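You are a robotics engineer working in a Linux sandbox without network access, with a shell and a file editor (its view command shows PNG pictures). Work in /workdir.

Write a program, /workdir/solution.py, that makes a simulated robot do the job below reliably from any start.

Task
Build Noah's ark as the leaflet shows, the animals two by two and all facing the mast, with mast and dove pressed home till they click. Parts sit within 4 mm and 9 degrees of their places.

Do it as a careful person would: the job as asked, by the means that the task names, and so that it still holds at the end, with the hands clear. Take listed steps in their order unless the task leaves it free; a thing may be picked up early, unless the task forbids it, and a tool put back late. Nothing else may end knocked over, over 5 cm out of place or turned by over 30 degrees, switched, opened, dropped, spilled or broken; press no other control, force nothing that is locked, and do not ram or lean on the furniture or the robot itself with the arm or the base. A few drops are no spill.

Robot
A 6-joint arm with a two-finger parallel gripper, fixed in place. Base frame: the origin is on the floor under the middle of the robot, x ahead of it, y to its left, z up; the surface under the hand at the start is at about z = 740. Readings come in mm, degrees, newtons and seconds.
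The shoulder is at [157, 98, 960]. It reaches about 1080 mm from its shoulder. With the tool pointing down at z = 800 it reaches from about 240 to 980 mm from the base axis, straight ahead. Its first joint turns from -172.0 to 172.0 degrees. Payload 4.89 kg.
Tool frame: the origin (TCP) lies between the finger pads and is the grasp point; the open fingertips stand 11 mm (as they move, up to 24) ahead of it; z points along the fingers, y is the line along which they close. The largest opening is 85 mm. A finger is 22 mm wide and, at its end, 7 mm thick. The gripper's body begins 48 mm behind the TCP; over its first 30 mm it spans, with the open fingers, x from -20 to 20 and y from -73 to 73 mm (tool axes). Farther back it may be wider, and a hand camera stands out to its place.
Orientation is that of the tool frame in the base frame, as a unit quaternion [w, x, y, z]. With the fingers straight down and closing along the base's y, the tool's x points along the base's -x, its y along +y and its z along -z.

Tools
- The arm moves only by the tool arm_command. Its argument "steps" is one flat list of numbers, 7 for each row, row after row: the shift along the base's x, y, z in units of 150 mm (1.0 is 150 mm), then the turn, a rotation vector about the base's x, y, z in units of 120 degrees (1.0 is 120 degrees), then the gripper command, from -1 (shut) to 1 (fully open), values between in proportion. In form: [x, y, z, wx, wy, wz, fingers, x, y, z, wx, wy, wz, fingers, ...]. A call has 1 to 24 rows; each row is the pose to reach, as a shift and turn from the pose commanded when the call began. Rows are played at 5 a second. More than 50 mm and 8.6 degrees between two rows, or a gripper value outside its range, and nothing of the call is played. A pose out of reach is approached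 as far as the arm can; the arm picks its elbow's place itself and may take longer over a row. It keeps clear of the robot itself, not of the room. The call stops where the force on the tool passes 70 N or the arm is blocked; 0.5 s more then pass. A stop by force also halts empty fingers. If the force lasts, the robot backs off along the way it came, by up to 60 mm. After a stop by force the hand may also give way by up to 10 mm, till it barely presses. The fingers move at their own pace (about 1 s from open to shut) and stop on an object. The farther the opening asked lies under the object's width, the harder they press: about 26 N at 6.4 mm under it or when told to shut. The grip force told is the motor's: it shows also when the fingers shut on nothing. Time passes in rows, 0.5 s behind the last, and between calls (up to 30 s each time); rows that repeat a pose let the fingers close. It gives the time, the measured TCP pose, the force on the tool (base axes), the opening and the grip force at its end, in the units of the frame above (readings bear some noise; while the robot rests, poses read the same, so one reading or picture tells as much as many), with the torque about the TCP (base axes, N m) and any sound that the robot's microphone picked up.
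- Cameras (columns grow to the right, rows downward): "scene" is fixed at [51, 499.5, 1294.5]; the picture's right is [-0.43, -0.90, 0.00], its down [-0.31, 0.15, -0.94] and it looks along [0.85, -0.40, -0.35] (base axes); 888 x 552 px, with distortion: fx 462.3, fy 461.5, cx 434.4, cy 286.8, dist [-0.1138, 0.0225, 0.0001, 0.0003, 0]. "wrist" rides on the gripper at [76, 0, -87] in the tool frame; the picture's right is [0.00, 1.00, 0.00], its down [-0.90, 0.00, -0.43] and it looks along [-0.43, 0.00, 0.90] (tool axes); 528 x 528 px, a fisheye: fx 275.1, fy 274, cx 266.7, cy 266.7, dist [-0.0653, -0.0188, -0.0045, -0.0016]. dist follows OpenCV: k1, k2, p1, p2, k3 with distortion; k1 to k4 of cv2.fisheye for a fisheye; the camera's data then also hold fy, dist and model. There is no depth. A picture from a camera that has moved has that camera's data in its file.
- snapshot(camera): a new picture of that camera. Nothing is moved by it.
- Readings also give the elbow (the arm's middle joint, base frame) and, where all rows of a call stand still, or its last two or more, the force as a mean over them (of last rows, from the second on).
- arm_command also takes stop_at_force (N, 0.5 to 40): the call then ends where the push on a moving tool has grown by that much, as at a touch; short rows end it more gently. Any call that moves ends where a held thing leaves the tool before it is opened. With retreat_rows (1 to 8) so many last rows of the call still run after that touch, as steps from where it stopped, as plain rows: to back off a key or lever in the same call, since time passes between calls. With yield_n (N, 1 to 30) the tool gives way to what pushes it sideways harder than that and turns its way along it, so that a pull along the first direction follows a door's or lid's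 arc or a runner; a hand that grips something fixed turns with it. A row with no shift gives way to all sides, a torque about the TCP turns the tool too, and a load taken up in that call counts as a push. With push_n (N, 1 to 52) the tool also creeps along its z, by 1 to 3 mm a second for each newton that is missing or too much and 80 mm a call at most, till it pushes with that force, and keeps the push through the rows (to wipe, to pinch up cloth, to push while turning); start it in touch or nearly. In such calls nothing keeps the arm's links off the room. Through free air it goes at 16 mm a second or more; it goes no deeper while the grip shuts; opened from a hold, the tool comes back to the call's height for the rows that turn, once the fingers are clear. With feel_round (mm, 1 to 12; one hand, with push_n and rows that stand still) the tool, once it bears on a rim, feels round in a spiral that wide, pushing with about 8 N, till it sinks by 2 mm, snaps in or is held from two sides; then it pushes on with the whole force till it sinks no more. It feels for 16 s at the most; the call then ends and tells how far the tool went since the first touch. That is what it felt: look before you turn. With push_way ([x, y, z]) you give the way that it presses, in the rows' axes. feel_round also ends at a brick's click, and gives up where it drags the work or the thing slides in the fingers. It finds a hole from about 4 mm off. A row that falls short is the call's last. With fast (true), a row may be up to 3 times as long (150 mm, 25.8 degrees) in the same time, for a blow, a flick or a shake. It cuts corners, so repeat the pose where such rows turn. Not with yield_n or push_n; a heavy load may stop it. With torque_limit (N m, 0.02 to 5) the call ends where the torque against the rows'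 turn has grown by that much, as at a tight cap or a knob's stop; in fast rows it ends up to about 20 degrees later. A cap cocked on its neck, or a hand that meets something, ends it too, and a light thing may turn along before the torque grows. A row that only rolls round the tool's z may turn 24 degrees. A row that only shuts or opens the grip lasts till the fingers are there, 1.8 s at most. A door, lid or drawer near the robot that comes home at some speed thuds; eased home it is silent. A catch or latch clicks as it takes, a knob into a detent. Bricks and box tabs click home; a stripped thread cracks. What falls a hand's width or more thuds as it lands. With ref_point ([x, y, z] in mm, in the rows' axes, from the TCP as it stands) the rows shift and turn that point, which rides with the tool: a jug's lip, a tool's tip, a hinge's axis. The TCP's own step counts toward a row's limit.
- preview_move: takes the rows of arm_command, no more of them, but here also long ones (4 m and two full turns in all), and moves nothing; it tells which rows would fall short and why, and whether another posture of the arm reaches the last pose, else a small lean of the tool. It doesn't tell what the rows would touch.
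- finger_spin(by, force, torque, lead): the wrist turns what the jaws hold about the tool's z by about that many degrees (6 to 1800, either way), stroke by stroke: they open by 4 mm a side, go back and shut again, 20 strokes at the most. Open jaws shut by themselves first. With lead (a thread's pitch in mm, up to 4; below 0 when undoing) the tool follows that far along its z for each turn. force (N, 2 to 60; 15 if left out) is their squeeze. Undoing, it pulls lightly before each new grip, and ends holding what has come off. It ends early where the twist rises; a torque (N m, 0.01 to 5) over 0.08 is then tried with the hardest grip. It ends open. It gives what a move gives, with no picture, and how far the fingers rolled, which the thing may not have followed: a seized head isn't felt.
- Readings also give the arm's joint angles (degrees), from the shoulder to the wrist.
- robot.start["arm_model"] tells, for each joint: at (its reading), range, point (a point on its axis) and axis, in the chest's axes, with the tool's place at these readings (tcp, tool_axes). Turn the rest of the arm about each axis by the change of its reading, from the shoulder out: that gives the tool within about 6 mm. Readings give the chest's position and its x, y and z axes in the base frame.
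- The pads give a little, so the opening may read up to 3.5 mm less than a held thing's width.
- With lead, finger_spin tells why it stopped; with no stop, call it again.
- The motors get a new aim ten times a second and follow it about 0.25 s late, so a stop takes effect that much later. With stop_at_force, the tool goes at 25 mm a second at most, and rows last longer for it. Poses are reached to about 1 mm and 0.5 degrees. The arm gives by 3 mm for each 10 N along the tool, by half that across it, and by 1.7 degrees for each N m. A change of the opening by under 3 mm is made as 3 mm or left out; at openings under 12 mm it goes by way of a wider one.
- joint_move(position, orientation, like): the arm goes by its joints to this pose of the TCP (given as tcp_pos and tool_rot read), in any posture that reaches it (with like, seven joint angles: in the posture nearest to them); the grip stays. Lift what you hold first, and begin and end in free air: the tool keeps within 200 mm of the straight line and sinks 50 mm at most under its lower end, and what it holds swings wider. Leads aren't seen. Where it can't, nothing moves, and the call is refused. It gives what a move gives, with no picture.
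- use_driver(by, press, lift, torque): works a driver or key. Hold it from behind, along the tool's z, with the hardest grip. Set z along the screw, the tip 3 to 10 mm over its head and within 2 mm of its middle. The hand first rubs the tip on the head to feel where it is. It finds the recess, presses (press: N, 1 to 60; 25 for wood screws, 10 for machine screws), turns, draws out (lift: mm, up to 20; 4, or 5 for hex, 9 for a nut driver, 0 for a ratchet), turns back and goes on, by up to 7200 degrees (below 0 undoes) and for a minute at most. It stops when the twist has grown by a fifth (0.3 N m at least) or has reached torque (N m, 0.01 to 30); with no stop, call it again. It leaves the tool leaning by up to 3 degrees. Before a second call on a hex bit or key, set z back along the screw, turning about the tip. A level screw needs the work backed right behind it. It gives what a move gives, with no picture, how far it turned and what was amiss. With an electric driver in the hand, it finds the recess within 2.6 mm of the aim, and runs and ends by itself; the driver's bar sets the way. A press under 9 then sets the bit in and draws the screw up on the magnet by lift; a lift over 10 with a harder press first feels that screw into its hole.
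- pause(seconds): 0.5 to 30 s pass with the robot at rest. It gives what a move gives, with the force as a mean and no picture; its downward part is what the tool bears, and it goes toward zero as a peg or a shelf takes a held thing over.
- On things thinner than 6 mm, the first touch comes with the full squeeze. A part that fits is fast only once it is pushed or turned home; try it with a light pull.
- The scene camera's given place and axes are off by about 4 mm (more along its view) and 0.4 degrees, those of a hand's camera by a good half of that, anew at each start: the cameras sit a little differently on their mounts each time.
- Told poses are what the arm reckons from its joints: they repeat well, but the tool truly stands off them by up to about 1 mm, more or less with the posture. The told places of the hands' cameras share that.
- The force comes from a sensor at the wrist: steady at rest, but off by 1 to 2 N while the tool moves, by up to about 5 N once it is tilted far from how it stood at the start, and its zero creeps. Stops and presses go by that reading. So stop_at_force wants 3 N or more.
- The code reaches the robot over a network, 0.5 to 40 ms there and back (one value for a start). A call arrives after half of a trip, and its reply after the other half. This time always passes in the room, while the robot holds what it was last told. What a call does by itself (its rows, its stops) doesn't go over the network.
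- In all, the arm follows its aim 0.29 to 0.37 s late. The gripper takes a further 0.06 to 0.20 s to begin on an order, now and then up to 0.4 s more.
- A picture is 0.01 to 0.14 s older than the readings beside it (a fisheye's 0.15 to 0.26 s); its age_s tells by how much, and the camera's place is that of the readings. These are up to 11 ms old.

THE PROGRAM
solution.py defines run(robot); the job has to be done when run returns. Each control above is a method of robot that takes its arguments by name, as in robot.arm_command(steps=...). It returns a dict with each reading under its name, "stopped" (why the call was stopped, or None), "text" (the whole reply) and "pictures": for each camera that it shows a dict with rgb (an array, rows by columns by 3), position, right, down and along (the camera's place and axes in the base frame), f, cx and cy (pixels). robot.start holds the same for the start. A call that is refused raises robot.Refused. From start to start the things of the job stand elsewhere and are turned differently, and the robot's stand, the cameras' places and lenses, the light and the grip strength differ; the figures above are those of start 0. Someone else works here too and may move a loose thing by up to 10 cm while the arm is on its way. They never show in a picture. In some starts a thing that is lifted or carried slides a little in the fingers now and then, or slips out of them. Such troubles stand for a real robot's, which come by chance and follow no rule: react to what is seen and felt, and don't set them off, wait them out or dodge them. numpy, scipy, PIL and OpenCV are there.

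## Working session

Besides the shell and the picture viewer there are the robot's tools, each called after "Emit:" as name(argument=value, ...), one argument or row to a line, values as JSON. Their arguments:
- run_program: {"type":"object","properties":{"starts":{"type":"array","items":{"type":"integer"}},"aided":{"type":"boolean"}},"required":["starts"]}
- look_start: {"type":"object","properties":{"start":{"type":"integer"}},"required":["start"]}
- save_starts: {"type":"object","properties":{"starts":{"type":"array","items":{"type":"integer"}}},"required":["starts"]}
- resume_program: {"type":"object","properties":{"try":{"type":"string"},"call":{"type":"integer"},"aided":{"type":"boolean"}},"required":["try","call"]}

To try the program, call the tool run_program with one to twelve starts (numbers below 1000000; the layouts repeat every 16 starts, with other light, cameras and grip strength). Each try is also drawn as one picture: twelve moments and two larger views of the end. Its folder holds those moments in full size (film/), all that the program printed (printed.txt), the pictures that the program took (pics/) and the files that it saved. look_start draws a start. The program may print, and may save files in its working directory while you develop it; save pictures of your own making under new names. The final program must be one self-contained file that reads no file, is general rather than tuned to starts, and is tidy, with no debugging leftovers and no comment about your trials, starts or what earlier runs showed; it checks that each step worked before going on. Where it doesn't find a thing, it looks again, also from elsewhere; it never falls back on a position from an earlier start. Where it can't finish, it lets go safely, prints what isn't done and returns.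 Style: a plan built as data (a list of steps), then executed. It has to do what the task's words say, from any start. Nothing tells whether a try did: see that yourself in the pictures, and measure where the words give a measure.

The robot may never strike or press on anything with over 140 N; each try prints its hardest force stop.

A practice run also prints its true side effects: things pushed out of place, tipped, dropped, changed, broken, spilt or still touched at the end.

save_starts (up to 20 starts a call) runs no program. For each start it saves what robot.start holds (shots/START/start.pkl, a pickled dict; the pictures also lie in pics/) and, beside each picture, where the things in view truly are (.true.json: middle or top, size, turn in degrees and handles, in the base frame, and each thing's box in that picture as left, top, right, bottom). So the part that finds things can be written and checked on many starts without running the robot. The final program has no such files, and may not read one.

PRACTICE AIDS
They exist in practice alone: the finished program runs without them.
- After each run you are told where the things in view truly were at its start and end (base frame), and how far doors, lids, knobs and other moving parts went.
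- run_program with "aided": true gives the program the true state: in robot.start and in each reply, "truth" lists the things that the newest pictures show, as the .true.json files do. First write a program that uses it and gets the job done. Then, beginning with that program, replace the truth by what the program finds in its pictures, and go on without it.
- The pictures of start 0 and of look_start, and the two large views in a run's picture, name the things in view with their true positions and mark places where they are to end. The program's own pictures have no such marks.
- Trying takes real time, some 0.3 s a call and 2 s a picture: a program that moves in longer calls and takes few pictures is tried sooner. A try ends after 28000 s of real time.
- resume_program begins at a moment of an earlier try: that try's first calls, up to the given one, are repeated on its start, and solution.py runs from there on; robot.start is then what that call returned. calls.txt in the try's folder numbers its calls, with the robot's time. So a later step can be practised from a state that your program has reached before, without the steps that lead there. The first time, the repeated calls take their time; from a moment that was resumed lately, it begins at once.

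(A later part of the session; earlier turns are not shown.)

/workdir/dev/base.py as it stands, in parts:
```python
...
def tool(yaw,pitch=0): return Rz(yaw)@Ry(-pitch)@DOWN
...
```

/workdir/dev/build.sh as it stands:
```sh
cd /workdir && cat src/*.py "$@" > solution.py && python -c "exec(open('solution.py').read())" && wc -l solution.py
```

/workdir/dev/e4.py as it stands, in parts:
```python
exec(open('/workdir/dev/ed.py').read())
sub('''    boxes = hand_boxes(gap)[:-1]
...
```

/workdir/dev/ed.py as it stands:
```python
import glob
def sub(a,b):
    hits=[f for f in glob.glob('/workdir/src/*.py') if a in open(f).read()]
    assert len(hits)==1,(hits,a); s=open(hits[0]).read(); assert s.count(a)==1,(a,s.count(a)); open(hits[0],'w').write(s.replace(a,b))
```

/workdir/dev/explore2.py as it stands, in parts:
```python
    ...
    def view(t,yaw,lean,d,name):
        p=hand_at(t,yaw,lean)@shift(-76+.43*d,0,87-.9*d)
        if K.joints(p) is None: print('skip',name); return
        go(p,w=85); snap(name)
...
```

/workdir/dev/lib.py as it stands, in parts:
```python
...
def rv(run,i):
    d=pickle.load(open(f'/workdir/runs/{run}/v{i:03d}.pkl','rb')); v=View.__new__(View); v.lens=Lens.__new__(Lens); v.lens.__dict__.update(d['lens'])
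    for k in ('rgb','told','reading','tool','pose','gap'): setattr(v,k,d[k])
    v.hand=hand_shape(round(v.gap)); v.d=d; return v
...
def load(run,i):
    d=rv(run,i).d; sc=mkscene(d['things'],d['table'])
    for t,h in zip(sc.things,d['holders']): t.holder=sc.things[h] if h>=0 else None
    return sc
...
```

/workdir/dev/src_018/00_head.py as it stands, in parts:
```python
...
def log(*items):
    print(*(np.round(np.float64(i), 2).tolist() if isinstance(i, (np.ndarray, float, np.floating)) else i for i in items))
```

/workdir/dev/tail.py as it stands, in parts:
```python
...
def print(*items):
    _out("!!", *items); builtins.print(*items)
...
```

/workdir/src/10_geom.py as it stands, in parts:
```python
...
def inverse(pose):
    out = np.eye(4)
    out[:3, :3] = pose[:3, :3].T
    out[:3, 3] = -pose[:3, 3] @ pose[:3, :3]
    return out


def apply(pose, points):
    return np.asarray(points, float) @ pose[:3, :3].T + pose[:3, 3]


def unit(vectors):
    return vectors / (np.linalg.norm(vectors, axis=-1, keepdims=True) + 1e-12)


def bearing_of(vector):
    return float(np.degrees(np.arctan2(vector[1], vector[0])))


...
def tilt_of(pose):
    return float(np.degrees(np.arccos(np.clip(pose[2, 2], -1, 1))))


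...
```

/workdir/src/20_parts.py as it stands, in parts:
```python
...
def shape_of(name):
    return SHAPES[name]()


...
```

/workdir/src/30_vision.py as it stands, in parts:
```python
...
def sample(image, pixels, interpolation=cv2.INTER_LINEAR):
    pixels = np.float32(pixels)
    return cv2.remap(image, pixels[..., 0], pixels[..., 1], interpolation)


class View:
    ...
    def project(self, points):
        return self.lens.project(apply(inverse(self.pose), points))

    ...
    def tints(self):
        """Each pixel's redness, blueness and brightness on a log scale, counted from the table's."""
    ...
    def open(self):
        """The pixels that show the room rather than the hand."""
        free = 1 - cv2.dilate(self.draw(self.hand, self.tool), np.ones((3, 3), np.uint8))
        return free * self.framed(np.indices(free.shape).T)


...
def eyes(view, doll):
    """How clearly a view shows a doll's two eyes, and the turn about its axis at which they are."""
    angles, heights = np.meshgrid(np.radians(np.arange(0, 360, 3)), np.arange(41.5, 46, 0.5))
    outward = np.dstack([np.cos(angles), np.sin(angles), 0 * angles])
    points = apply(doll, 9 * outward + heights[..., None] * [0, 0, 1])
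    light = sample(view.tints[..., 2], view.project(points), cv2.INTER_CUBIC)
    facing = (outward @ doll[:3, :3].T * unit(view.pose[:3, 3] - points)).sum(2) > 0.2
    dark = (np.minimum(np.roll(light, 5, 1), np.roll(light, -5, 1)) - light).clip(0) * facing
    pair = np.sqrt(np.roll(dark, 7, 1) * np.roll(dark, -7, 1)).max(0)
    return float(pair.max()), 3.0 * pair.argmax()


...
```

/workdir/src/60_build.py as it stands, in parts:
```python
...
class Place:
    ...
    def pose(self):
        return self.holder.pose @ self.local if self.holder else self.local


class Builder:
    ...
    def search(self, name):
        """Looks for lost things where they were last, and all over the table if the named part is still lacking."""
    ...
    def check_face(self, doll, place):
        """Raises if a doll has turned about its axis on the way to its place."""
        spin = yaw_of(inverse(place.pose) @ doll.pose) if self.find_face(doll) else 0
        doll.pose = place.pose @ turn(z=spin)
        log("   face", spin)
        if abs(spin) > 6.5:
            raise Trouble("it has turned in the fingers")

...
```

View /workdir/v/a.jpg

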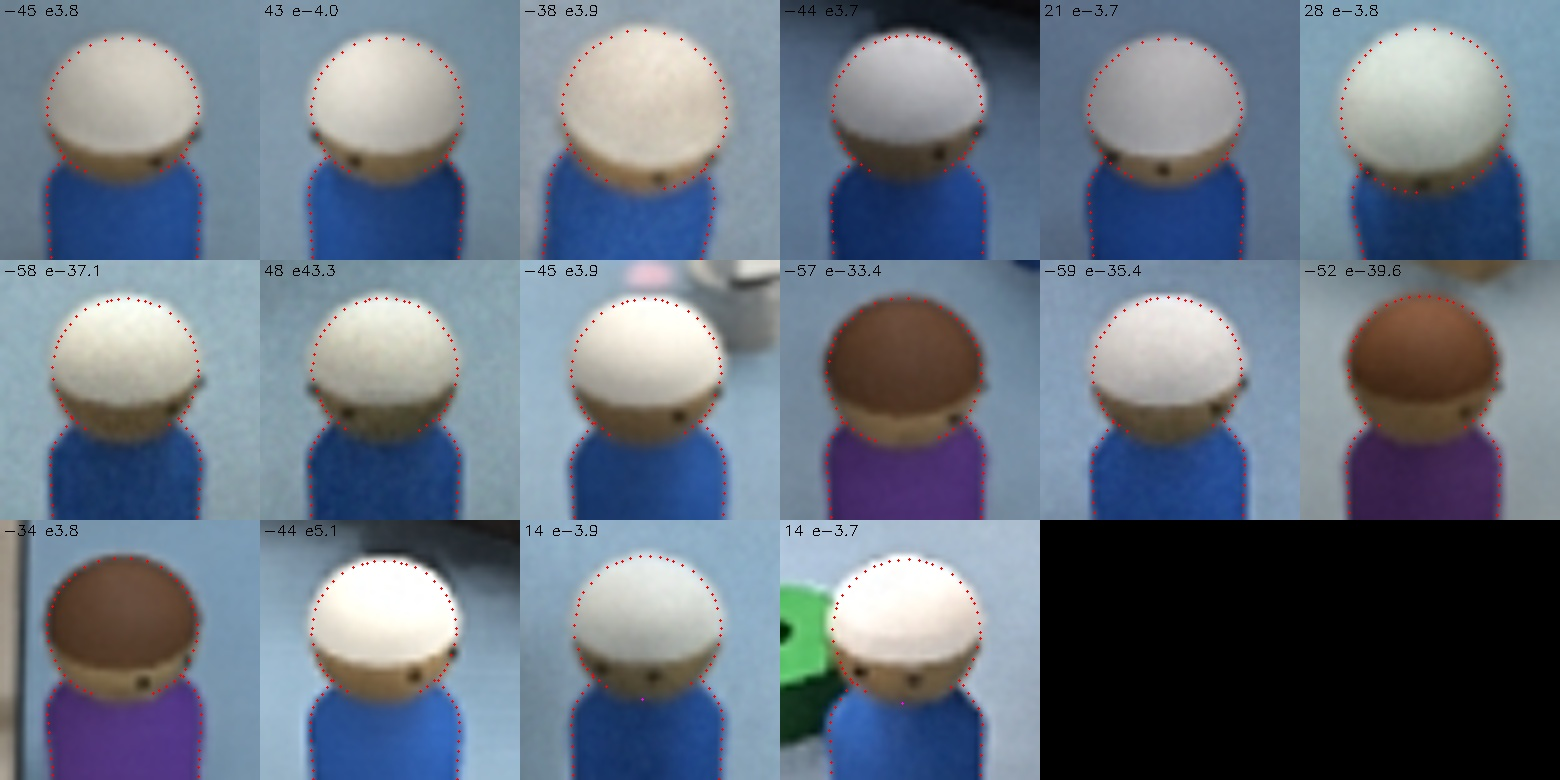

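```bash
cd /workdir && cat > dev/t33.py <<'E'
exec(open('/workdir/dev/lib.py').read())
wrap=lambda a:(a+180)%360-180
def eyes2(view, doll,rad,half,side,lim):
    angles, heights = np.meshgrid(np.radians(np.arange(360)), np.arange(41.5, 46, 0.5))
    outward = np.dstack([np.cos(angles), np.sin(angles), 0 * angles])
    points = apply(doll, rad * outward + heights[..., None] * [0, 0, 1])
    light = sample(view.tints[..., 2], view.project(points), cv2.INTER_CUBIC)
    facing = (outward @ doll[:3, :3].T * unit(view.pose[:3, 3] - points)).sum(2) > lim
    dark = (np.minimum(np.roll(light, side, 1), np.roll(light, -side, 1)) - light).clip(0) * facing
    pair = np.sqrt(np.roll(dark, half, 1) * np.roll(dark, -half, 1))
    h=heights[pair.max(1).argmax(),0]; pair=pair.max(0)
    return float(pair.max()), pair.argmax(),h
D=[]
for run,k,nm,p,c in pickle.load(open('/workdir/dev/eyes.pkl','rb')):
    v=rv(run,k); v.tints=v.tints.copy(); v.d=None; del v.smooth; D.append((v,p,bearing_of(apply(inverse(p),v.pose[:3,3]))))
for rad,half,side,lim in product((9,9.5,10),(19,21),(12,15),(0.2,0.3)):
    R=np.array([(a,*eyes2(v,p,rad,half,side,lim)) for v,p,a in D]); e=wrap(R[:,2]); g=(R[:,1]>0.1)&(abs(e)<15); bad=abs(e)>=15
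    print(rad,half,side,lim,'n',g.sum(),(g&(R[:,1]>.2)).sum(),'mean',e[g].mean().round(1),'std',e[g].std().round(2),'max',abs(e[g]).max(),'slope',np.polyfit(R[g,0],e[g],1)[0].round(3),'c',R[g,1].mean().round(3),'h',R[g,3].mean().round(1),R[g,3].std().round(1),'worst false',np.sort(R[bad,1])[-4:].round(2))
E
timeout 500 python dev/t33.py
```

```text
9 19 12 0.2 n 152 106 mean -0.6 std 1.57 max 4.0 slope -0.049 c 0.249 h 43.2 0.3 worst false [0.08 0.12 0.12 0.12]
9 19 12 0.3 n 146 106 mean -0.6 std 1.47 max 3.0 slope -0.049 c 0.253 h 43.2 0.3 worst false [0.08 0.12 0.12 0.12]
9 19 15 0.2 n 151 117 mean -0.2 std 1.62 max 5.0 slope -0.051 c 0.266 h 43.2 0.3 worst false [0.09 0.12 0.13 0.14]
9 19 15 0.3 n 144 116 mean -0.3 std 1.42 max 4.0 slope -0.048 c 0.272 h 43.2 0.3 worst false [0.09 0.12 0.13 0.14]
9 21 12 0.2 n 154 117 mean -0.3 std 1.65 max 4.0 slope -0.056 c 0.298 h 43.1 0.3 worst false [0.09 0.09 0.11 0.12]
9 21 12 0.3 n 147 115 mean -0.4 std 1.47 max 4.0 slope -0.043 c 0.302 h 43.1 0.3 worst false [0.09 0.1  0.11 0.12]
9 21 15 0.2 n 150 122 mean -0.1 std 1.75 max 5.0 slope -0.064 c 0.31 h 43.1 0.3 worst false [0.11 0.11 0.13 0.13]
9 21 15 0.3 n 143 120 mean -0.3 std 1.53 max 3.0 slope -0.05 c 0.316 h 43.1 0.3 worst false [0.11 0.11 0.13 0.13]
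9.5 19 12 0.2 n 163 125 mean -0.4 std 1.14 max 3.0 slope 0.02 c 0.289 h 43.7 0.3 worst false [0.08 0.1  0.11 0.12]
9.5 19 12 0.3 n 150 122 mean -0.5 std 1.05 max 3.0 slope 0.025 c 0.299 h 43.6 0.3 worst false [0.09 0.1  0.11 0.12]
9.5 19 15 0.2 n 161 126 mean -0.3 std 1.16 max 4.0 slope 0.012 c 0.294 h 43.7 0.3 worst false [0.08 0.12 0.12 0.13]
9.5 19 15 0.3 n 147 123 mean -0.3 std 0.97 max 3.0 slope 0.019 c 0.305 h 43.6 0.3 worst false [0.12 0.12 0.12 0.13]
9.5 21 12 0.2 n 157 119 mean -0.5 std 1.13 max 4.0 slope 0.014 c 0.298 h 43.6 0.3 worst false [0.09 0.09 0.1  0.1 ]
9.5 21 12 0.3 n 143 115 mean -0.5 std 0.93 max 3.0 slope 0.017 c 0.31 h 43.5 0.2 worst false [0.1  0.1  0.1  0.13]
9.5 21 15 0.2 n 158 121 mean -0.3 std 1.24 max 4.0 slope 0.009 c 0.302 h 43.6 0.3 worst false [0.09 0.09 0.1  0.12]
9.5 21 15 0.3 n 143 116 mean -0.3 std 0.93 max 3.0 slope 0.009 c 0.316 h 43.5 0.2 worst false [0.1  0.1  0.12 0.14]
10 19 12 0.2 n 161 125 mean -0.7 std 2.33 max 11.0 slope 0.076 c 0.304 h 44.1 0.3 worst false [0.07 0.07 0.07 0.08]
10 19 12 0.3 n 148 120 mean -0.5 std 2.14 max 9.0 slope 0.081 c 0.314 h 44.1 0.3 worst false [0.08 0.1  0.11 0.11]
10 19 15 0.2 n 160 122 mean -0.8 std 2.45 max 11.0 slope 0.076 c 0.304 h 44.1 0.3 worst false [0.08 0.08 0.09 0.11]
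10 19 15 0.3 n 145 118 mean -0.5 std 1.95 max 7.0 slope 0.076 c 0.317 h 44.1 0.3 worst false [0.1  0.11 0.11 0.14]
10 21 12 0.2 n 150 112 mean -0.6 std 1.86 max 5.0 slope 0.059 c 0.27 h 44.0 0.3 worst false [0.09 0.1  0.11 0.14]
10 21 12 0.3 n 137 108 mean -0.7 std 1.77 max 5.0 slope 0.071 c 0.28 h 44.0 0.3 worst false [0.1  0.11 0.14 0.15]
10 21 15 0.2 n 148 112 mean -0.6 std 1.77 max 5.0 slope 0.059 c 0.28 h 44.0 0.3 worst false [0.09 0.1  0.12 0.15]
10 21 15 0.3 n 137 108 mean -0.6 std 1.67 max 5.0 slope 0.065 c 0.289 h 44.0 0.3 worst false [0.1  0.12 0.13 0.15]
```

```bash
cd /workdir && cat > dev/e5.py <<'E'
exec(open('/workdir/dev/ed.py').read())
sub('np.meshgrid(np.radians(np.arange(0, 360, 3)), np.arange(41.5, 46, 0.5))','np.meshgrid(np.radians(np.arange(360)), np.arange(42, 45.6, 0.5))')
sub('apply(doll, 9 * outward','apply(doll, 9.5 * outward')
sub('np.roll(light, 5, 1), np.roll(light, -5, 1)','np.roll(light, 12, 1), np.roll(light, -12, 1)')
sub('np.roll(dark, 7, 1) * np.roll(dark, -7, 1)','np.roll(dark, 20, 1) * np.roll(dark, -20, 1)')
sub('return float(pair.max()), 3.0 * pair.argmax()','return float(pair.max()), float(pair.argmax())')
sub('if abs(spin) > 6.5:','if abs(spin) > 5.5:')
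E
python dev/e5.py; sh dev/build.sh dev/tail.py dev/drop.py; cat dev/dr.py; df -h /workdir | tail -1; du -sh runs
```

```text
2114 solution.py
# per-episode digest of a run's logs: only episodes with troubles; successful recoveries are one line
import sys,glob,re
def short(l):
    l=re.sub(r'(-?\d+\.\d+)',lambda m:(str(round(float(m[1]))) if abs(float(m[1]))>=3 else ('%.2g'%(float(m[1])+0.0))),l)
    l=l.replace(', ',',').replace('-0,','0,').replace('-0]','0]')
    m=re.match(r'(.*) t \S+ grasp \S+ (\S+) (\S+) (\S+) (\S+) (True|False)',l)
    if m: l=f"{m[1].split('#')[0]}:w{m[2]}c{m[3]}->"+('SEAT' if m[6]=='True' else m[4]+m[5])
    l=re.sub(r'(#\d+ )(#\d+ )+',r'\1.. ',l)
    return ' '.join(l.split())
good=bad=0
for f in sorted(glob.glob(f'/workdir/runs/{sys.argv[1]}*/log.txt')):
    print('==',f.split('/')[-2]); ep=[]; ok=[]
    L=open(f).read().split('\n'); L=L[next((i for i,l in enumerate(L) if ' t ' in l),0):]
    def flush(done):
        global good,bad
        tr=[l for l in ep if '!!' in l]
        if tr and done and len(tr)==1 and len(sys.argv)<3: ok.append(tr[0].split('!! ')[1].split(':')[0]+('' if any('DROPPED' in l for l in ep) else '*')); good+=1
        elif tr:
            good+=done; bad+=not done
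            out=[]
            for l in ep:
                v=re.match(r'(#\d+ )+',l); b=l[v.end():] if v else l
                if re.match(r'   (grip|feel|refit|pushed|ease|eyes|heard|in hand)|  stowed|flat|DROPPED',b) or 'not in the fingers' in b:
                    if v: out.append(short(v[0]))
                else: out.append(short(l))
            print('OK ' if done else 'FAIL ',' | '.join(out)[:1500])
        ep.clear()
    for l in L:
        ep.append(l)
        if 'no way to grasp' in l or 'not to be found' in l or 'Not in place' in l and len([x for x in ep if '!!' in x])>1: flush(False)
        elif re.match(r'.*placed',l):
            nxt=L[L.index(l)+1]
            if not re.match(r'(#\d+ ){2}(?!.*refit hull)|.*out of place|LOST',nxt): flush(True)
    print('recovered:',*ok)
print(good,bad)
/dev/vda        252G   11G   71G  14% /
9.6G	runs
```

Emit:
run_program(
  starts=[63,64,65,66,67,68],
  aided=true,
)

```text
start 63: the program ran to its end; ended at 1070 s after 582 calls; force stops 0; side effects: none; picture: runs/020_start63/film.png
truly, at the start (base frame, mm): ark hull middle [665.0, 362.0, 763.0], turned -46.0 degrees; cabin gable middle [293.0, 458.0, 782.0], turned -29.0 degrees; cabin wall middle [320.0, 506.0, 764.0], turned -29.0 degrees; cabin gable middle [346.0, 554.0, 782.0], turned -29.0 degrees; cabin wall middle [373.0, 602.0, 764.0], turned -29.0 degrees; cabin roof middle [974.0, 101.0, 766.0], turned -8.0 degrees; wooden sheep middle [422.0, 436.0, 760.0], turned -96.0 degrees; wooden giraffe middle [665.0, 536.0, 782.0], turned 53.0 degrees; wooden lion middle [521.0, 221.0, 764.0], turned 172.0 degrees; wooden elephant middle [561.0, 244.0, 764.0], turned 145.0 degrees; wooden lion middle [677.0, 167.0, 764.0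], turned -126.0 degrees; wooden elephant middle [751.0, -54.0, 764.0], turned 111.0 degrees; wooden sheep middle [651.0, 99.0, 760.0], turned 35.0 degrees; wooden giraffe middle [852.0, 150.0, 782.0], turned -57.0 degrees; blue peg doll middle [802.0, 121.0, 767.0], turned -66.0 degrees; purple peg doll middle [776.0, 64.0, 767.0], turned 102.0 degrees
truly, at the end (base frame, mm): ark hull middle [665.0, 362.0, 763.0], turned -46.0 degrees; cabin gable middle [690.0, 336.0, 813.0], turned 44.0 degrees; cabin wall middle [683.0, 380.0, 805.0], turned -46.0 degrees; cabin gable middle [640.0, 388.0, 813.0], turned 44.0 degrees; cabin wall middle [646.0, 344.0, 805.0], turned -46.0 degrees; cabin roof middle [665.0, 361.0, 843.0], turned -46.0 degrees; wooden sheep middle [588.0, 481.0, 796.0], turned -46.0 degrees; wooden giraffe middle [708.0, 277.0, 818.0], turned -46.0 degrees; wooden lion middle [743.0, 242.0, 800.0], turned -46.0 degrees; wooden elephant middle [585.0, 406.0, 800.0], turned -46.0 degrees; wooden lion middle [783.0, 279.0, 800.0], turned -46.0 degrees; wooden elephant middle [624.0, 443.0, 800.0], turned -46.0 degrees; wooden sheep middle [548.0, 444.0, 796.0], turned -46.0 degrees; wooden giraffe middle [747.0, 316.0, 818.0], turned -46.0 degrees; blue peg doll middle [520.0, 481.0, 803.0], turned -44.0 degrees; purple peg doll middle [551.0, 511.0, 803.0], turned -46.0 degrees
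The ark is built.

start 64: the program ran to its end; ended at 1270 s after 649 calls; force stops 0; side effects: none; picture: runs/020_start64/film.png
truly, at the start (base frame, mm): ark hull middle [752.0, 91.0, 763.0], turned -89.0 degrees; cabin gable middle [595.0, 451.0, 782.0], turned -79.0 degrees; cabin wall middle [649.0, 462.0, 764.0], turned -79.0 degrees; cabin gable middle [703.0, 472.0, 782.0], turned -79.0 degrees; cabin wall middle [757.0, 483.0, 764.0], turned -79.0 degrees; cabin roof middle [556.0, -389.0, 766.0], turned 134.0 degrees; wooden sheep middle [584.0, -84.0, 760.0], turned 16.0 degrees; wooden giraffe middle [540.0, 286.0, 782.0], turned 58.0 degrees; wooden lion middle [646.0, 302.0, 764.0], turned 85.0 degrees; wooden elephant middle [521.0, 104.0, 764.0], turned 125.0 degrees; wooden lion middle [576.0, 206.0, 764.0], turned 149.0 degrees; wooden elephant middle [587.0, -192.0, 764.0], turned 160.0 degrees; wooden sheep middle [580.0, 145.0, 760.0], turned 157.0 degrees; wooden giraffe middle [572.0, -258.0, 782.0], turned 119.0 degrees; blue peg doll middle [498.0, -81.0, 767.0], turned 165.0 degrees; purple peg doll middle [670.0, -170.0, 767.0], turned 169.0 degrees
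truly, at the end (base frame, mm): ark hull middle [751.0, 91.0, 763.0], turned -89.0 degrees; cabin gable middle [752.0, 55.0, 813.0], turned 1.0 degrees; cabin wall middle [777.0, 91.0, 805.0], turned -89.0 degrees; cabin gable middle [750.0, 127.0, 813.0], turned 1.0 degrees; cabin wall middle [725.0, 90.0, 805.0], turned -89.0 degrees; cabin roof middle [751.0, 90.0, 843.0], turned -89.0 degrees; wooden sheep middle [721.0, 231.0, 796.0], turned -89.0 degrees; wooden giraffe middle [726.0, 0.0, 818.0], turned -89.0 degrees; wooden lion middle [727.0, -50.0, 800.0], turned -89.0 degrees; wooden elephant middle [722.0, 178.0, 800.0], turned -89.0 degrees; wooden lion middle [781.0, -49.0, 800.0], turned -89.0 degrees; wooden elephant middle [776.0, 179.0, 800.0], turned -89.0 degrees; wooden sheep middle [774.0, 232.0, 796.0], turned -89.0 degrees; wooden giraffe middle [779.0, 2.0, 818.0], turned -89.0 degrees; blue peg doll middle [726.0, 277.0, 803.0], turned -87.0 degrees; purple peg doll middle [768.0, 278.0, 803.0], turned -88.0 degrees
The ark is built.

start 65: the program ran to its end; ended at 1104 s after 596 calls; force stops 0; side effects: none; picture: runs/020_start65/film.png
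truly, at the start (base frame, mm): ark hull middle [767.0, 189.0, 763.0], turned -41.0 degrees; cabin gable middle [420.0, 387.0, 782.0], turned -42.0 degrees; cabin wall middle [458.0, 428.0, 764.0], turned -42.0 degrees; cabin gable middle [495.0, 468.0, 782.0], turned -42.0 degrees; cabin wall middle [532.0, 509.0, 764.0], turned -42.0 degrees; cabin roof middle [1090.0, -67.0, 766.0], turned -55.0 degrees; wooden sheep middle [562.0, 152.0, 760.0], turned 94.0 degrees; wooden giraffe middle [708.0, 422.0, 782.0], turned 172.0 degrees; wooden lion middle [681.0, 79.0, 764.0], turned 20.0 degrees; wooden elephant middle [619.0, 15.0, 764.0], turned -28.0 degrees; wooden lion middle [790.0, -66.0, 764.0], turned -106.0 degrees; wooden elephant middle [497.0, 280.0, 764.0], turned -84.0 degrees; wooden sheep middle [616.0, 84.0, 760.0], turned -123.0 degrees; wooden giraffe middle [536.0, 82.0, 782.0], turned 104.0 degrees; blue peg doll middle [721.0, -85.0, 767.0], turned -43.0 degrees; purple peg doll middle [841.0, -129.0, 767.0], turned 12.0 degrees
truly, at the end (base frame, mm): ark hull middle [767.0, 189.0, 763.0], turned -41.0 degrees; cabin gable middle [740.0, 213.0, 813.0], turned 50.0 degrees; cabin wall middle [783.0, 209.0, 805.0], turned -40.0 degrees; cabin wall middle [750.0, 169.0, 805.0], turned -40.0 degrees; cabin roof middle [767.0, 189.0, 843.0], turned 140.0 degrees; wooden sheep middle [644.0, 259.0, 796.0], turned -41.0 degrees; wooden giraffe middle [818.0, 110.0, 818.0], turned -41.0 degrees; wooden lion middle [891.0, 118.0, 800.0], turned -41.0 degrees; wooden elephant middle [683.0, 225.0, 800.0], turned -41.0 degrees; wooden lion middle [856.0, 77.0, 800.0], turned -41.0 degrees; wooden elephant middle [719.0, 266.0, 800.0], turned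 -41.0 degrees; wooden sheep middle [679.0, 300.0, 796.0], turned -41.0 degrees; wooden giraffe middle [853.0, 151.0, 818.0], turned -41.0 degrees; blue peg doll middle [611.0, 294.0, 803.0], turned -40.0 degrees; purple peg doll middle [639.0, 327.0, 803.0], turned -40.0 degrees; lookout ring middle [909.0, 67.0, 866.0], turned -93.0 degrees
The ark is built.

start 66: the program ran to its end; ended at 1483 s after 766 calls; force stops 0; side effects: none; picture: runs/020_start66/film.png
truly, at the start (base frame, mm): ark hull middle [654.0, 338.0, 763.0], turned -43.0 degrees; cabin gable middle [272.0, 429.0, 782.0], turned -30.0 degrees; cabin wall middle [300.0, 477.0, 764.0], turned -30.0 degrees; cabin gable middle [327.0, 525.0, 782.0], turned -30.0 degrees; cabin wall middle [354.0, 573.0, 764.0], turned -30.0 degrees; cabin roof middle [887.0, 108.0, 766.0], turned 77.0 degrees; wooden sheep middle [420.0, 232.0, 760.0], turned -30.0 degrees; wooden giraffe middle [509.0, 593.0, 782.0], turned 116.0 degrees; wooden lion middle [371.0, 299.0, 764.0], turned -179.0 degrees; wooden elephant middle [373.0, 363.0, 764.0], turned 47.0 degrees; wooden lion middle [454.0, 370.0, 764.0], turned -104.0 degrees; wooden elephant middle [461.0, 275.0, 764.0], turned -137.0 degrees; wooden sheep middle [589.0, 40.0, 760.0], turned -133.0 degrees; wooden giraffe middle [534.0, 155.0, 782.0], turned -115.0 degrees; blue peg doll middle [659.0, 145.0, 767.0], turned -115.0 degrees; purple peg doll middle [643.0, 58.0, 767.0], turned -175.0 degrees
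truly, at the end (base frame, mm): ark hull middle [654.0, 338.0, 763.0], turned -43.0 degrees; cabin gable middle [627.0, 363.0, 813.0], turned -133.0 degrees; cabin wall middle [671.0, 357.0, 805.0], turned -43.0 degrees; cabin wall middle [636.0, 319.0, 805.0], turned 136.0 degrees; cabin roof middle [654.0, 338.0, 843.0], turned -43.0 degrees; wooden sheep middle [533.0, 415.0, 796.0], turned -43.0 degrees; wooden giraffe middle [738.0, 296.0, 818.0], turned -44.0 degrees; wooden lion middle [737.0, 222.0, 800.0], turned -44.0 degrees; wooden elephant middle [572.0, 378.0, 800.0], turned -44.0 degrees; wooden lion middle [775.0, 261.0, 800.0], turned -43.0 degrees; wooden elephant middle [608.0, 418.0, 800.0], turned -43.0 degrees; wooden sheep middle [571.0, 453.0, 796.0], turned -43.0 degrees; wooden giraffe middle [700.0, 257.0, 818.0], turned -44.0 degrees; blue peg doll middle [503.0, 452.0, 803.0], turned -42.0 degrees; purple peg doll middle [532.0, 482.0, 803.0], turned -45.0 degrees; lookout ring middle [789.0, 210.0, 866.0], turned -91.0 degrees
The ark is built.

start 67: the program ran to its end; ended at 1435 s after 711 calls; force stops 0; side effects: none; picture: runs/020_start67/film.png
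truly, at the start (base frame, mm): ark hull middle [656.0, 327.0, 763.0], turned -47.0 degrees; cabin gable middle [262.0, 431.0, 782.0], turned -45.0 degrees; cabin wall middle [300.0, 470.0, 764.0], turned -45.0 degrees; cabin gable middle [339.0, 509.0, 782.0], turned -45.0 degrees; cabin wall middle [378.0, 548.0, 764.0], turned -45.0 degrees; cabin roof middle [847.0, 48.0, 766.0], turned -35.0 degrees; wooden sheep middle [278.0, 599.0, 760.0], turned 12.0 degrees; wooden giraffe middle [468.0, 672.0, 782.0], turned -118.0 degrees; wooden lion middle [581.0, 217.0, 764.0], turned 145.0 degrees; wooden elephant middle [648.0, 37.0, 764.0], turned -147.0 degrees; wooden lion middle [390.0, 398.0, 764.0], turned -47.0 degrees; wooden elephant middle [312.0, 339.0, 764.0], turned 54.0 degrees; wooden sheep middle [473.0, 285.0, 760.0], turned -169.0 degrees; wooden giraffe middle [444.0, 212.0, 782.0], turned -67.0 degrees; blue peg doll middle [539.0, 278.0, 767.0], turned 54.0 degrees; purple peg doll middle [618.0, -27.0, 767.0], turned -12.0 degrees
truly, at the end (base frame, mm): ark hull middle [656.0, 327.0, 763.0], turned -47.0 degrees; cabin gable middle [631.0, 353.0, 813.0], turned 43.0 degrees; cabin wall middle [675.0, 345.0, 805.0], turned -47.0 degrees; cabin wall middle [637.0, 309.0, 805.0], turned 133.0 degrees; cabin roof middle [656.0, 327.0, 843.0], turned 134.0 degrees; wooden sheep middle [541.0, 411.0, 796.0], turned -47.0 degrees; wooden giraffe middle [698.0, 242.0, 818.0], turned -47.0 degrees; wooden lion middle [772.0, 242.0, 800.0], turned -47.0 degrees; wooden elephant middle [577.0, 372.0, 800.0], turned -47.0 degrees; wooden lion middle [733.0, 206.0, 800.0], turned -47.0 degrees; wooden elephant middle [616.0, 409.0, 800.0], turned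 -47.0 degrees; wooden sheep middle [580.0, 447.0, 796.0], turned -47.0 degrees; wooden giraffe middle [737.0, 279.0, 818.0], turned -47.0 degrees; blue peg doll middle [513.0, 448.0, 803.0], turned -46.0 degrees; purple peg doll middle [544.0, 478.0, 803.0], turned -47.0 degrees; lookout ring middle [784.0, 191.0, 866.0], turned 84.0 degrees
The ark is built.

start 68: the program ran to its end; ended at 1243 s after 648 calls; force stops 0; side effects: none; picture: runs/020_start68/film.png
truly, at the start (base frame, mm): ark hull middle [639.0, 350.0, 763.0], turned -45.0 degrees; cabin gable middle [205.0, 480.0, 782.0], turned -59.0 degrees; cabin wall middle [252.0, 509.0, 764.0], turned -59.0 degrees; cabin gable middle [299.0, 538.0, 782.0], turned -59.0 degrees; cabin wall middle [346.0, 566.0, 764.0], turned -59.0 degrees; cabin roof middle [950.0, 50.0, 766.0], turned -113.0 degrees; wooden sheep middle [469.0, 244.0, 760.0], turned -57.0 degrees; wooden giraffe middle [549.0, 612.0, 782.0], turned -43.0 degrees; wooden lion middle [675.0, 96.0, 764.0], turned -6.0 degrees; wooden elephant middle [391.0, 330.0, 764.0], turned 34.0 degrees; wooden lion middle [446.0, 194.0, 764.0], turned -134.0 degrees; wooden elephant middle [572.0, 257.0, 764.0], turned -60.0 degrees; wooden sheep middle [741.0, -66.0, 760.0], turned 99.0 degrees; wooden giraffe middle [644.0, 159.0, 782.0], turned -67.0 degrees; blue peg doll middle [727.0, -130.0, 767.0], turned -87.0 degrees; purple peg doll middle [783.0, 107.0, 767.0], turned 25.0 degrees
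truly, at the end (base frame, mm): ark hull middle [639.0, 350.0, 763.0], turned -45.0 degrees; cabin gable middle [664.0, 324.0, 813.0], turned 45.0 degrees; cabin wall middle [252.0, 509.0, 764.0], turned -58.0 degrees; cabin gable middle [326.0, 715.0, 777.0], turned -120.0 degrees; cabin wall middle [346.0, 566.0, 764.0], turned -58.0 degrees; cabin roof middle [950.0, 50.0, 766.0], turned -113.0 degrees; wooden sheep middle [520.0, 430.0, 796.0], turned -45.0 degrees; wooden giraffe middle [721.0, 305.0, 818.0], turned -45.0 degrees; wooden lion middle [719.0, 231.0, 800.0], turned -45.0 degrees; wooden elephant middle [558.0, 393.0, 800.0], turned -45.0 degrees; wooden lion middle [758.0, 269.0, 800.0], turned -45.0 degrees; wooden elephant middle [596.0, 431.0, 800.0], turned -45.0 degrees; wooden sheep middle [559.0, 468.0, 796.0], turned -45.0 degrees; wooden giraffe middle [684.0, 267.0, 818.0], turned -44.0 degrees; blue peg doll middle [492.0, 467.0, 803.0], turned -42.0 degrees; purple peg doll middle [521.0, 498.0, 803.0], turned -45.0 degrees
Not in place: gable, wall, wall, roof
```

```bash
cd /workdir && timeout 100 python dev/dr.py 020 | cut -c1-1100; timeout 200 python dev/chk.py 020; grep -n "DROPPED gable" -A14 runs/020_start68/log.txt | cut -c1-160 | head -50
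```

```text
== 020_start63
recovered: wall roof sheep rainbow
== 020_start64
recovered: wall wall* giraffe elephant mast rainbow
== 020_start65
recovered: gable gable elephant lion sheep purple doll rainbow
== 020_start66
OK  lion:w14c0->SEAT | #76 | LOST lion [479,289,916] | #77 .. found lion [436,292,764] 139 [0,0,1] 0.95 | lion:w14c0->SEAT | #80 | !! lion: it has been moved | lion:w14c0->SEAT | #81 | #82 | #83 | placed lion [0.04,0.28,0] 0.28
recovered: gable gable wall elephant purple doll mast ring dove
== 020_start67
recovered: gable gable wall lion purple doll blue doll elephant* mast rainbow
== 020_start68
OK  gable:w6c0->SEAT | #19 | LOST gable [396,487,841] | #20 .. | found gable [331,558,782] -54 [0.03,-0.91,0.41] 0.85 | gable:w76c9->[305,668,743][0,-1,0] | #23 | #24 | gable:w76c14->[275,665,740][0,0,1] | #25 | #26 | gable:w6c0->SEAT | #27 | LOST gable [275,665,777] | !! gable: it is not where it was seen | #28 .. | found gable [287,644,756] 35 [0,0.93,0.36] 0.92 | gable:w76c8->[275,665,740][0,0,1] | #31 | #32 | gable:w6c0->SEAT | #33 LOST gable [275,665,777] | !! gable: it is not where it was seen | #34 .. | found gable [256,698,745] 30 [0,-1,0.01] 0.94 | gable:w76c13->[335,710,740][0,0,1] | #37 | #38 | gable:w6c0->SEAT | #39 | LOST gable [335,710,777] | !! gable: it is not where it was seen | #40 .. | found gable [346,691,743] -150 [0,-1,0] 0.96 | gable:w76c7->[347,710,743][0,-1,0] | #43 | #44 | gable:w76c13->[335,710,740][0,0,1] | #45 | #46 | gable:w6c0->SEAT | #47 | LOST gable [335,710,777] | !! gable: it is not where it was seen | #48 .. | found gable [317,741,745] 29 [0,-1,0.02] 0.95 | gable:w76c14->[325,715,740][0,0,1] | #51 | #52 | giraffe:w14c0->SEAT | #53 | #54 | #55 | pla
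recovered: lion blue doll rainbow
39 0
020_start63 15 unseen: ['dove', 'mast', 'rainbow', 'ring'] worst: blue doll 1.2mm 2/0deg; roof 1.1mm 0/0deg;
020_start64 15 unseen: ['dove', 'mast', 'rainbow', 'ring'] worst: sheep 1.3mm 0/0deg; giraffe 1.3mm 0/0deg;
020_start65 15 unseen: ['dove', 'mast', 'rainbow', 'ring'] worst: wall 1.1mm 1/0deg; lion 1.0mm 0/0deg;
020_start66 15 unseen: ['dove', 'mast', 'rainbow', 'ring'] worst: giraffe 1.4mm 0/0deg; sheep 1.3mm 1/0deg;
020_start67 15 unseen: ['dove', 'mast', 'rainbow', 'ring'] worst: blue doll 1.5mm 1/0deg; lion 0.9mm 0/0deg;
020_start68 15 unseen: ['dove', 'mast', 'rainbow', 'ring'] worst: gable 446.4mm 15/0deg; roof 439.0mm 68/0deg;
43:DROPPED gable 3 18
44-LOST gable [396.35, 486.89, 841.27]
45-!! gable: it is not in the fingers
46-#20 #21 #22   stowed gable 0.23
47-  stowed gable 0.22
48-  found gable [330.92, 558.5, 781.92] -53.72 [0.03, -0.91, 0.41] 0.85
49-   refit hull [0.17, 0.11, 0.0] [-0.0, -0.0, 0.01] 0.99
50-gable t 155.7 grasp [0.0, -14.62, 24.5] 76 9.3 [305.0, 668.1, 743.0] [0.0, -1.0, 0.0] False
51-#23    refit gable [0.36, -0.06, -0.16] [-0.0, 0.11, -0.05] 0.88
52-   grip 76.0 76 [0.19, 0.44, 0.37] [0.04, 0.27, 0.53]
53-#24    in hand 0.09 0.92 [0.12, -0.26, 0.2] [0.02, -0.08, -0.14] 0.93 False
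54-gable t 206.3 grasp [0.0, -16.44, 31.95] 76 14.16 [275.0, 665.0, 740.0] [0.0, 0.0, 1.0] False
55-#25    refit gable [-0.12, -0.0, -0.01] [0.0, 0.13, 0.0] 0.93
56-   grip 76.0 76 [1.51, -0.87, 2.07] [0.1, -0.25, 0.75]
57-#26    in hand -0.46 0.87 [-1.01, -0.19, 0.96] [0.08, -0.36, -0.24] 0.94 False
```

```bash
cd /workdir && sed -n 54,112p runs/020_start68/log.txt | grep -v "stowed\|refit hull" | cut -c1-150; cat > dev/t34.py <<'E'
exec(open('/workdir/dev/lib.py').read())
import re,os
for r in sorted(glob.glob('/workdir/runs/01[2-7]*')+glob.glob('/workdir/runs/02*')):
    if not os.path.exists(r+'/log.txt'): continue
    run=r.split('/')[-1]; L=open(r+'/log.txt').read().split('\n')
    for i,l in enumerate(L):
        m=re.search(r'(gable|wall|rainbow|mast) t .*\[-?0.0, -?0.0, 1.0\] False',l)
        if m:
            h=[x for x in L[i:i+5] if 'in hand' in x]
            if not h: continue
            k=int(re.findall(r'#(\d+)',h[0])[-1]); v=rv(run,k); p=v.tool@v.d['held'][1]
            t=[t for t in (v.d.get('truth2') or [])+(v.d['truth'] or []) if np.linalg.norm(t['centre']-apply(p,shape_of(m[1]).middle))<20]
            fell=any('not where' in x for x in L[i:i+9])
            print(run,k,m[1],l.split('grasp')[1].split('[0.0, 0.0, 1')[0][:34],'lean',round(180-tilt_of(v.tool)),'believed tilt',round(tilt_of(p),1),'true',t and t[0]['tilt'],h[0].split('] [')[1],'FELL'*fell)
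E
timeout 300 python dev/t34.py
```

```text
gable t 206.3 grasp [0.0, -16.44, 31.95] 76 14.16 [275.0, 665.0, 740.0] [0.0, 0.0, 1.0] False
#25    refit gable [-0.12, -0.0, -0.01] [0.0, 0.13, 0.0] 0.93
   grip 76.0 76 [1.51, -0.87, 2.07] [0.1, -0.25, 0.75]
#26    in hand -0.46 0.87 [-1.01, -0.19, 0.96] [0.08, -0.36, -0.24] 0.94 False
gable t 235.4 grasp [-0.0, 0.0, 60.44] 6 0.0 [613.62, 375.89, 776.04] [-0.0, 0.0, 1.0] True
#27    refit gable [1.83, 1.95, 0.0] [-0.0, 0.0, 23.04] 0.28
LOST gable [275.0, 665.0, 776.9]
!! gable: it is not where it was seen
  found gable [286.62, 644.15, 756.26] 34.52 [0.0, 0.93, 0.36] 0.92
gable t 256.8 grasp [0.0, 5.32, 35.86] 76 8.36 [275.0, 665.0, 740.0] [0.0, 0.0, 1.0] False
#31    refit gable [0.19, 0.04, -0.11] [-0.0, -0.19, -0.07] 0.95
   grip 76.0 76 [-0.65, 0.33, 1.56] [-0.05, 0.08, 0.28]
#32    in hand -0.1 0.93 [-0.3, -0.28, 0.26] [0.13, 1.02, -0.77] 0.96 False
gable t 293.4 grasp [-0.0, 0.0, 60.44] 6 0.0 [613.62, 375.89, 776.04] [-0.0, 0.0, 1.0] True
#33 LOST gable [275.0, 665.0, 776.9]
!! gable: it is not where it was seen
  found gable [255.86, 698.07, 744.7] 30.04 [0.0, -1.0, 0.01] 0.94
gable t 316.9 grasp [-0.0, -16.24, 34.52] 76 13.04 [335.0, 710.0, 740.0] [0.0, 0.0, 1.0] False
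#37    refit gable [-0.08, 0.01, 0.43] [0.0, -0.02, 0.0] 0.89
   grip 76.0 76 [2.03, -0.64, 0.2] [0.07, 0.15, -0.21]
#38    in hand -0.34 0.79 [-0.92, -0.26, -0.52] [0.01, 0.23, 0.1] 0.84 False
gable t 361.4 grasp [-0.0, 0.0, 60.44] 6 0.0 [613.62, 375.89, 776.04] [-0.0, 0.0, 1.0] True
#39    refit gable [1.21, -8.1, -0.0] [-0.0, -0.0, -1.16] 0.25
LOST gable [335.0, 710.0, 776.9]
!! gable: it is not where it was seen
  found gable [346.33, 690.53, 743.03] -150.03 [-0.0, -1.0, 0.0] 0.96
gable t 388.6 grasp [-0.0, -13.27, 32.0] 76 7.41 [346.9, 710.0, 743.0] [0.0, -1.0, 0.0] False
#43    refit gable [-0.31, -0.0, 0.92] [-0.0, -0.0, -0.0] 0.82
   grip 76.0 76 [0.16, 0.28, 0.24] [0.24, 0.03, 0.3]
#44    in hand 0.46 0.79 [0.81, -0.31, 1.32] [0.06, -0.02, 0.01] 0.8 False
gable t 428.0 grasp [-0.0, -16.24, 34.52] 76 13.04 [335.0, 710.0, 740.0] [0.0, 0.0, 1.0] False
#45    refit gable [0.33, -0.0, 1.15] [-0.0, -0.16, 0.0] 0.89
   grip 76.0 76 [1.12, -0.19, 0.42] [0.05, -0.43, -0.43]
#46    in hand -0.66 0.76 [1.14, -0.2, -1.32] [0.22, 2.25, 0.32] 0.78 False
gable t 459.0 grasp [-0.0, 0.0, 60.44] 6 0.0 [613.62, 375.89, 776.04] [-0.0, 0.0, 1.0] True
#47    refit gable [1.86, -3.1, 0.0] [0.0, -0.0, -1.29] 0.39
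LOST gable [335.0, 710.0, 776.9]
!! gable: it is not where it was seen
  found gable [316.74, 741.22, 744.81] 29.22 [0.0, -1.0, 0.02] 0.95
gable t 485.9 grasp [0.0, -16.44, 31.95] 76 14.16 [325.0, 715.0, 740.0] [0.0, 0.0, 1.0] False
#51    refit gable [0.55, 0.02, 1.4] [0.0, -0.36, 0.01] 0.94
   grip 76.0 76 [1.63, -0.86, 0.4] [0.35, 0.26, 0.64]
#52    in hand -0.03 0.88 [0.73, -0.31, -1.11] [0.07, 0.33, 0.12] 0.95 False
giraffe t 527.8 grasp [2.0, 0.0, 57.49] 14 0.0 [720.37, 307.28, 775.85] [-0.0, -0.0, 1.0] True
#53    refit giraffe [1.23, -0.65, 0.0] [0.0, 0.0, 0.67] 0.81
   grip 14.1 14 [0.27, -0.36, 0.24] [-0.97, 0.15, -0.54]
#54    in hand 1.06 0.79 [-0.05, -0.39, 1.71] [0.31, -1.21, 0.38] 0.73 False
   feel 0 0 True [0.5, -0.5, 0.9] [0.3, 0.05, 0.3]
#55    refit giraffe [-1.29, -0.95, 0.09] [-0.41, 1.6, -0.04] 0.89
   placed giraffe [-0.11, -0.65, 0.07] 1.65
012_start16 23 gable  [-0.0, -16.24, 34.52] 76 12.87 [6 lean 45 believed tilt 0.4 true 0 0.06, 2.07, 0.2] 0.84 False 
012_start16 37 wall  [43.06, 0.0, 44.13] 6 10.25 [590. lean 50 believed tilt 0.2 true 0 -0.1, -5.97, 0.68] 0.95 False 
012_start17 21 gable  [-0.0, -11.88, 36.44] 76 7.86 [74 lean 36 believed tilt 0.1 true 0 0.05, 0.28, 0.09] 0.89 False Traceback (most recent call last):
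  File "/workdir/dev/t34.py", line 11, in <module>
    k=int(re.findall(r'#(\d+)',h[0])[-1]); v=rv(run,k); p=v.tool@v.d['held'][1]
          ~~~~~~~~~~~~~~~~~~~~~~~~~~^^^^
IndexError: list index out of range
```

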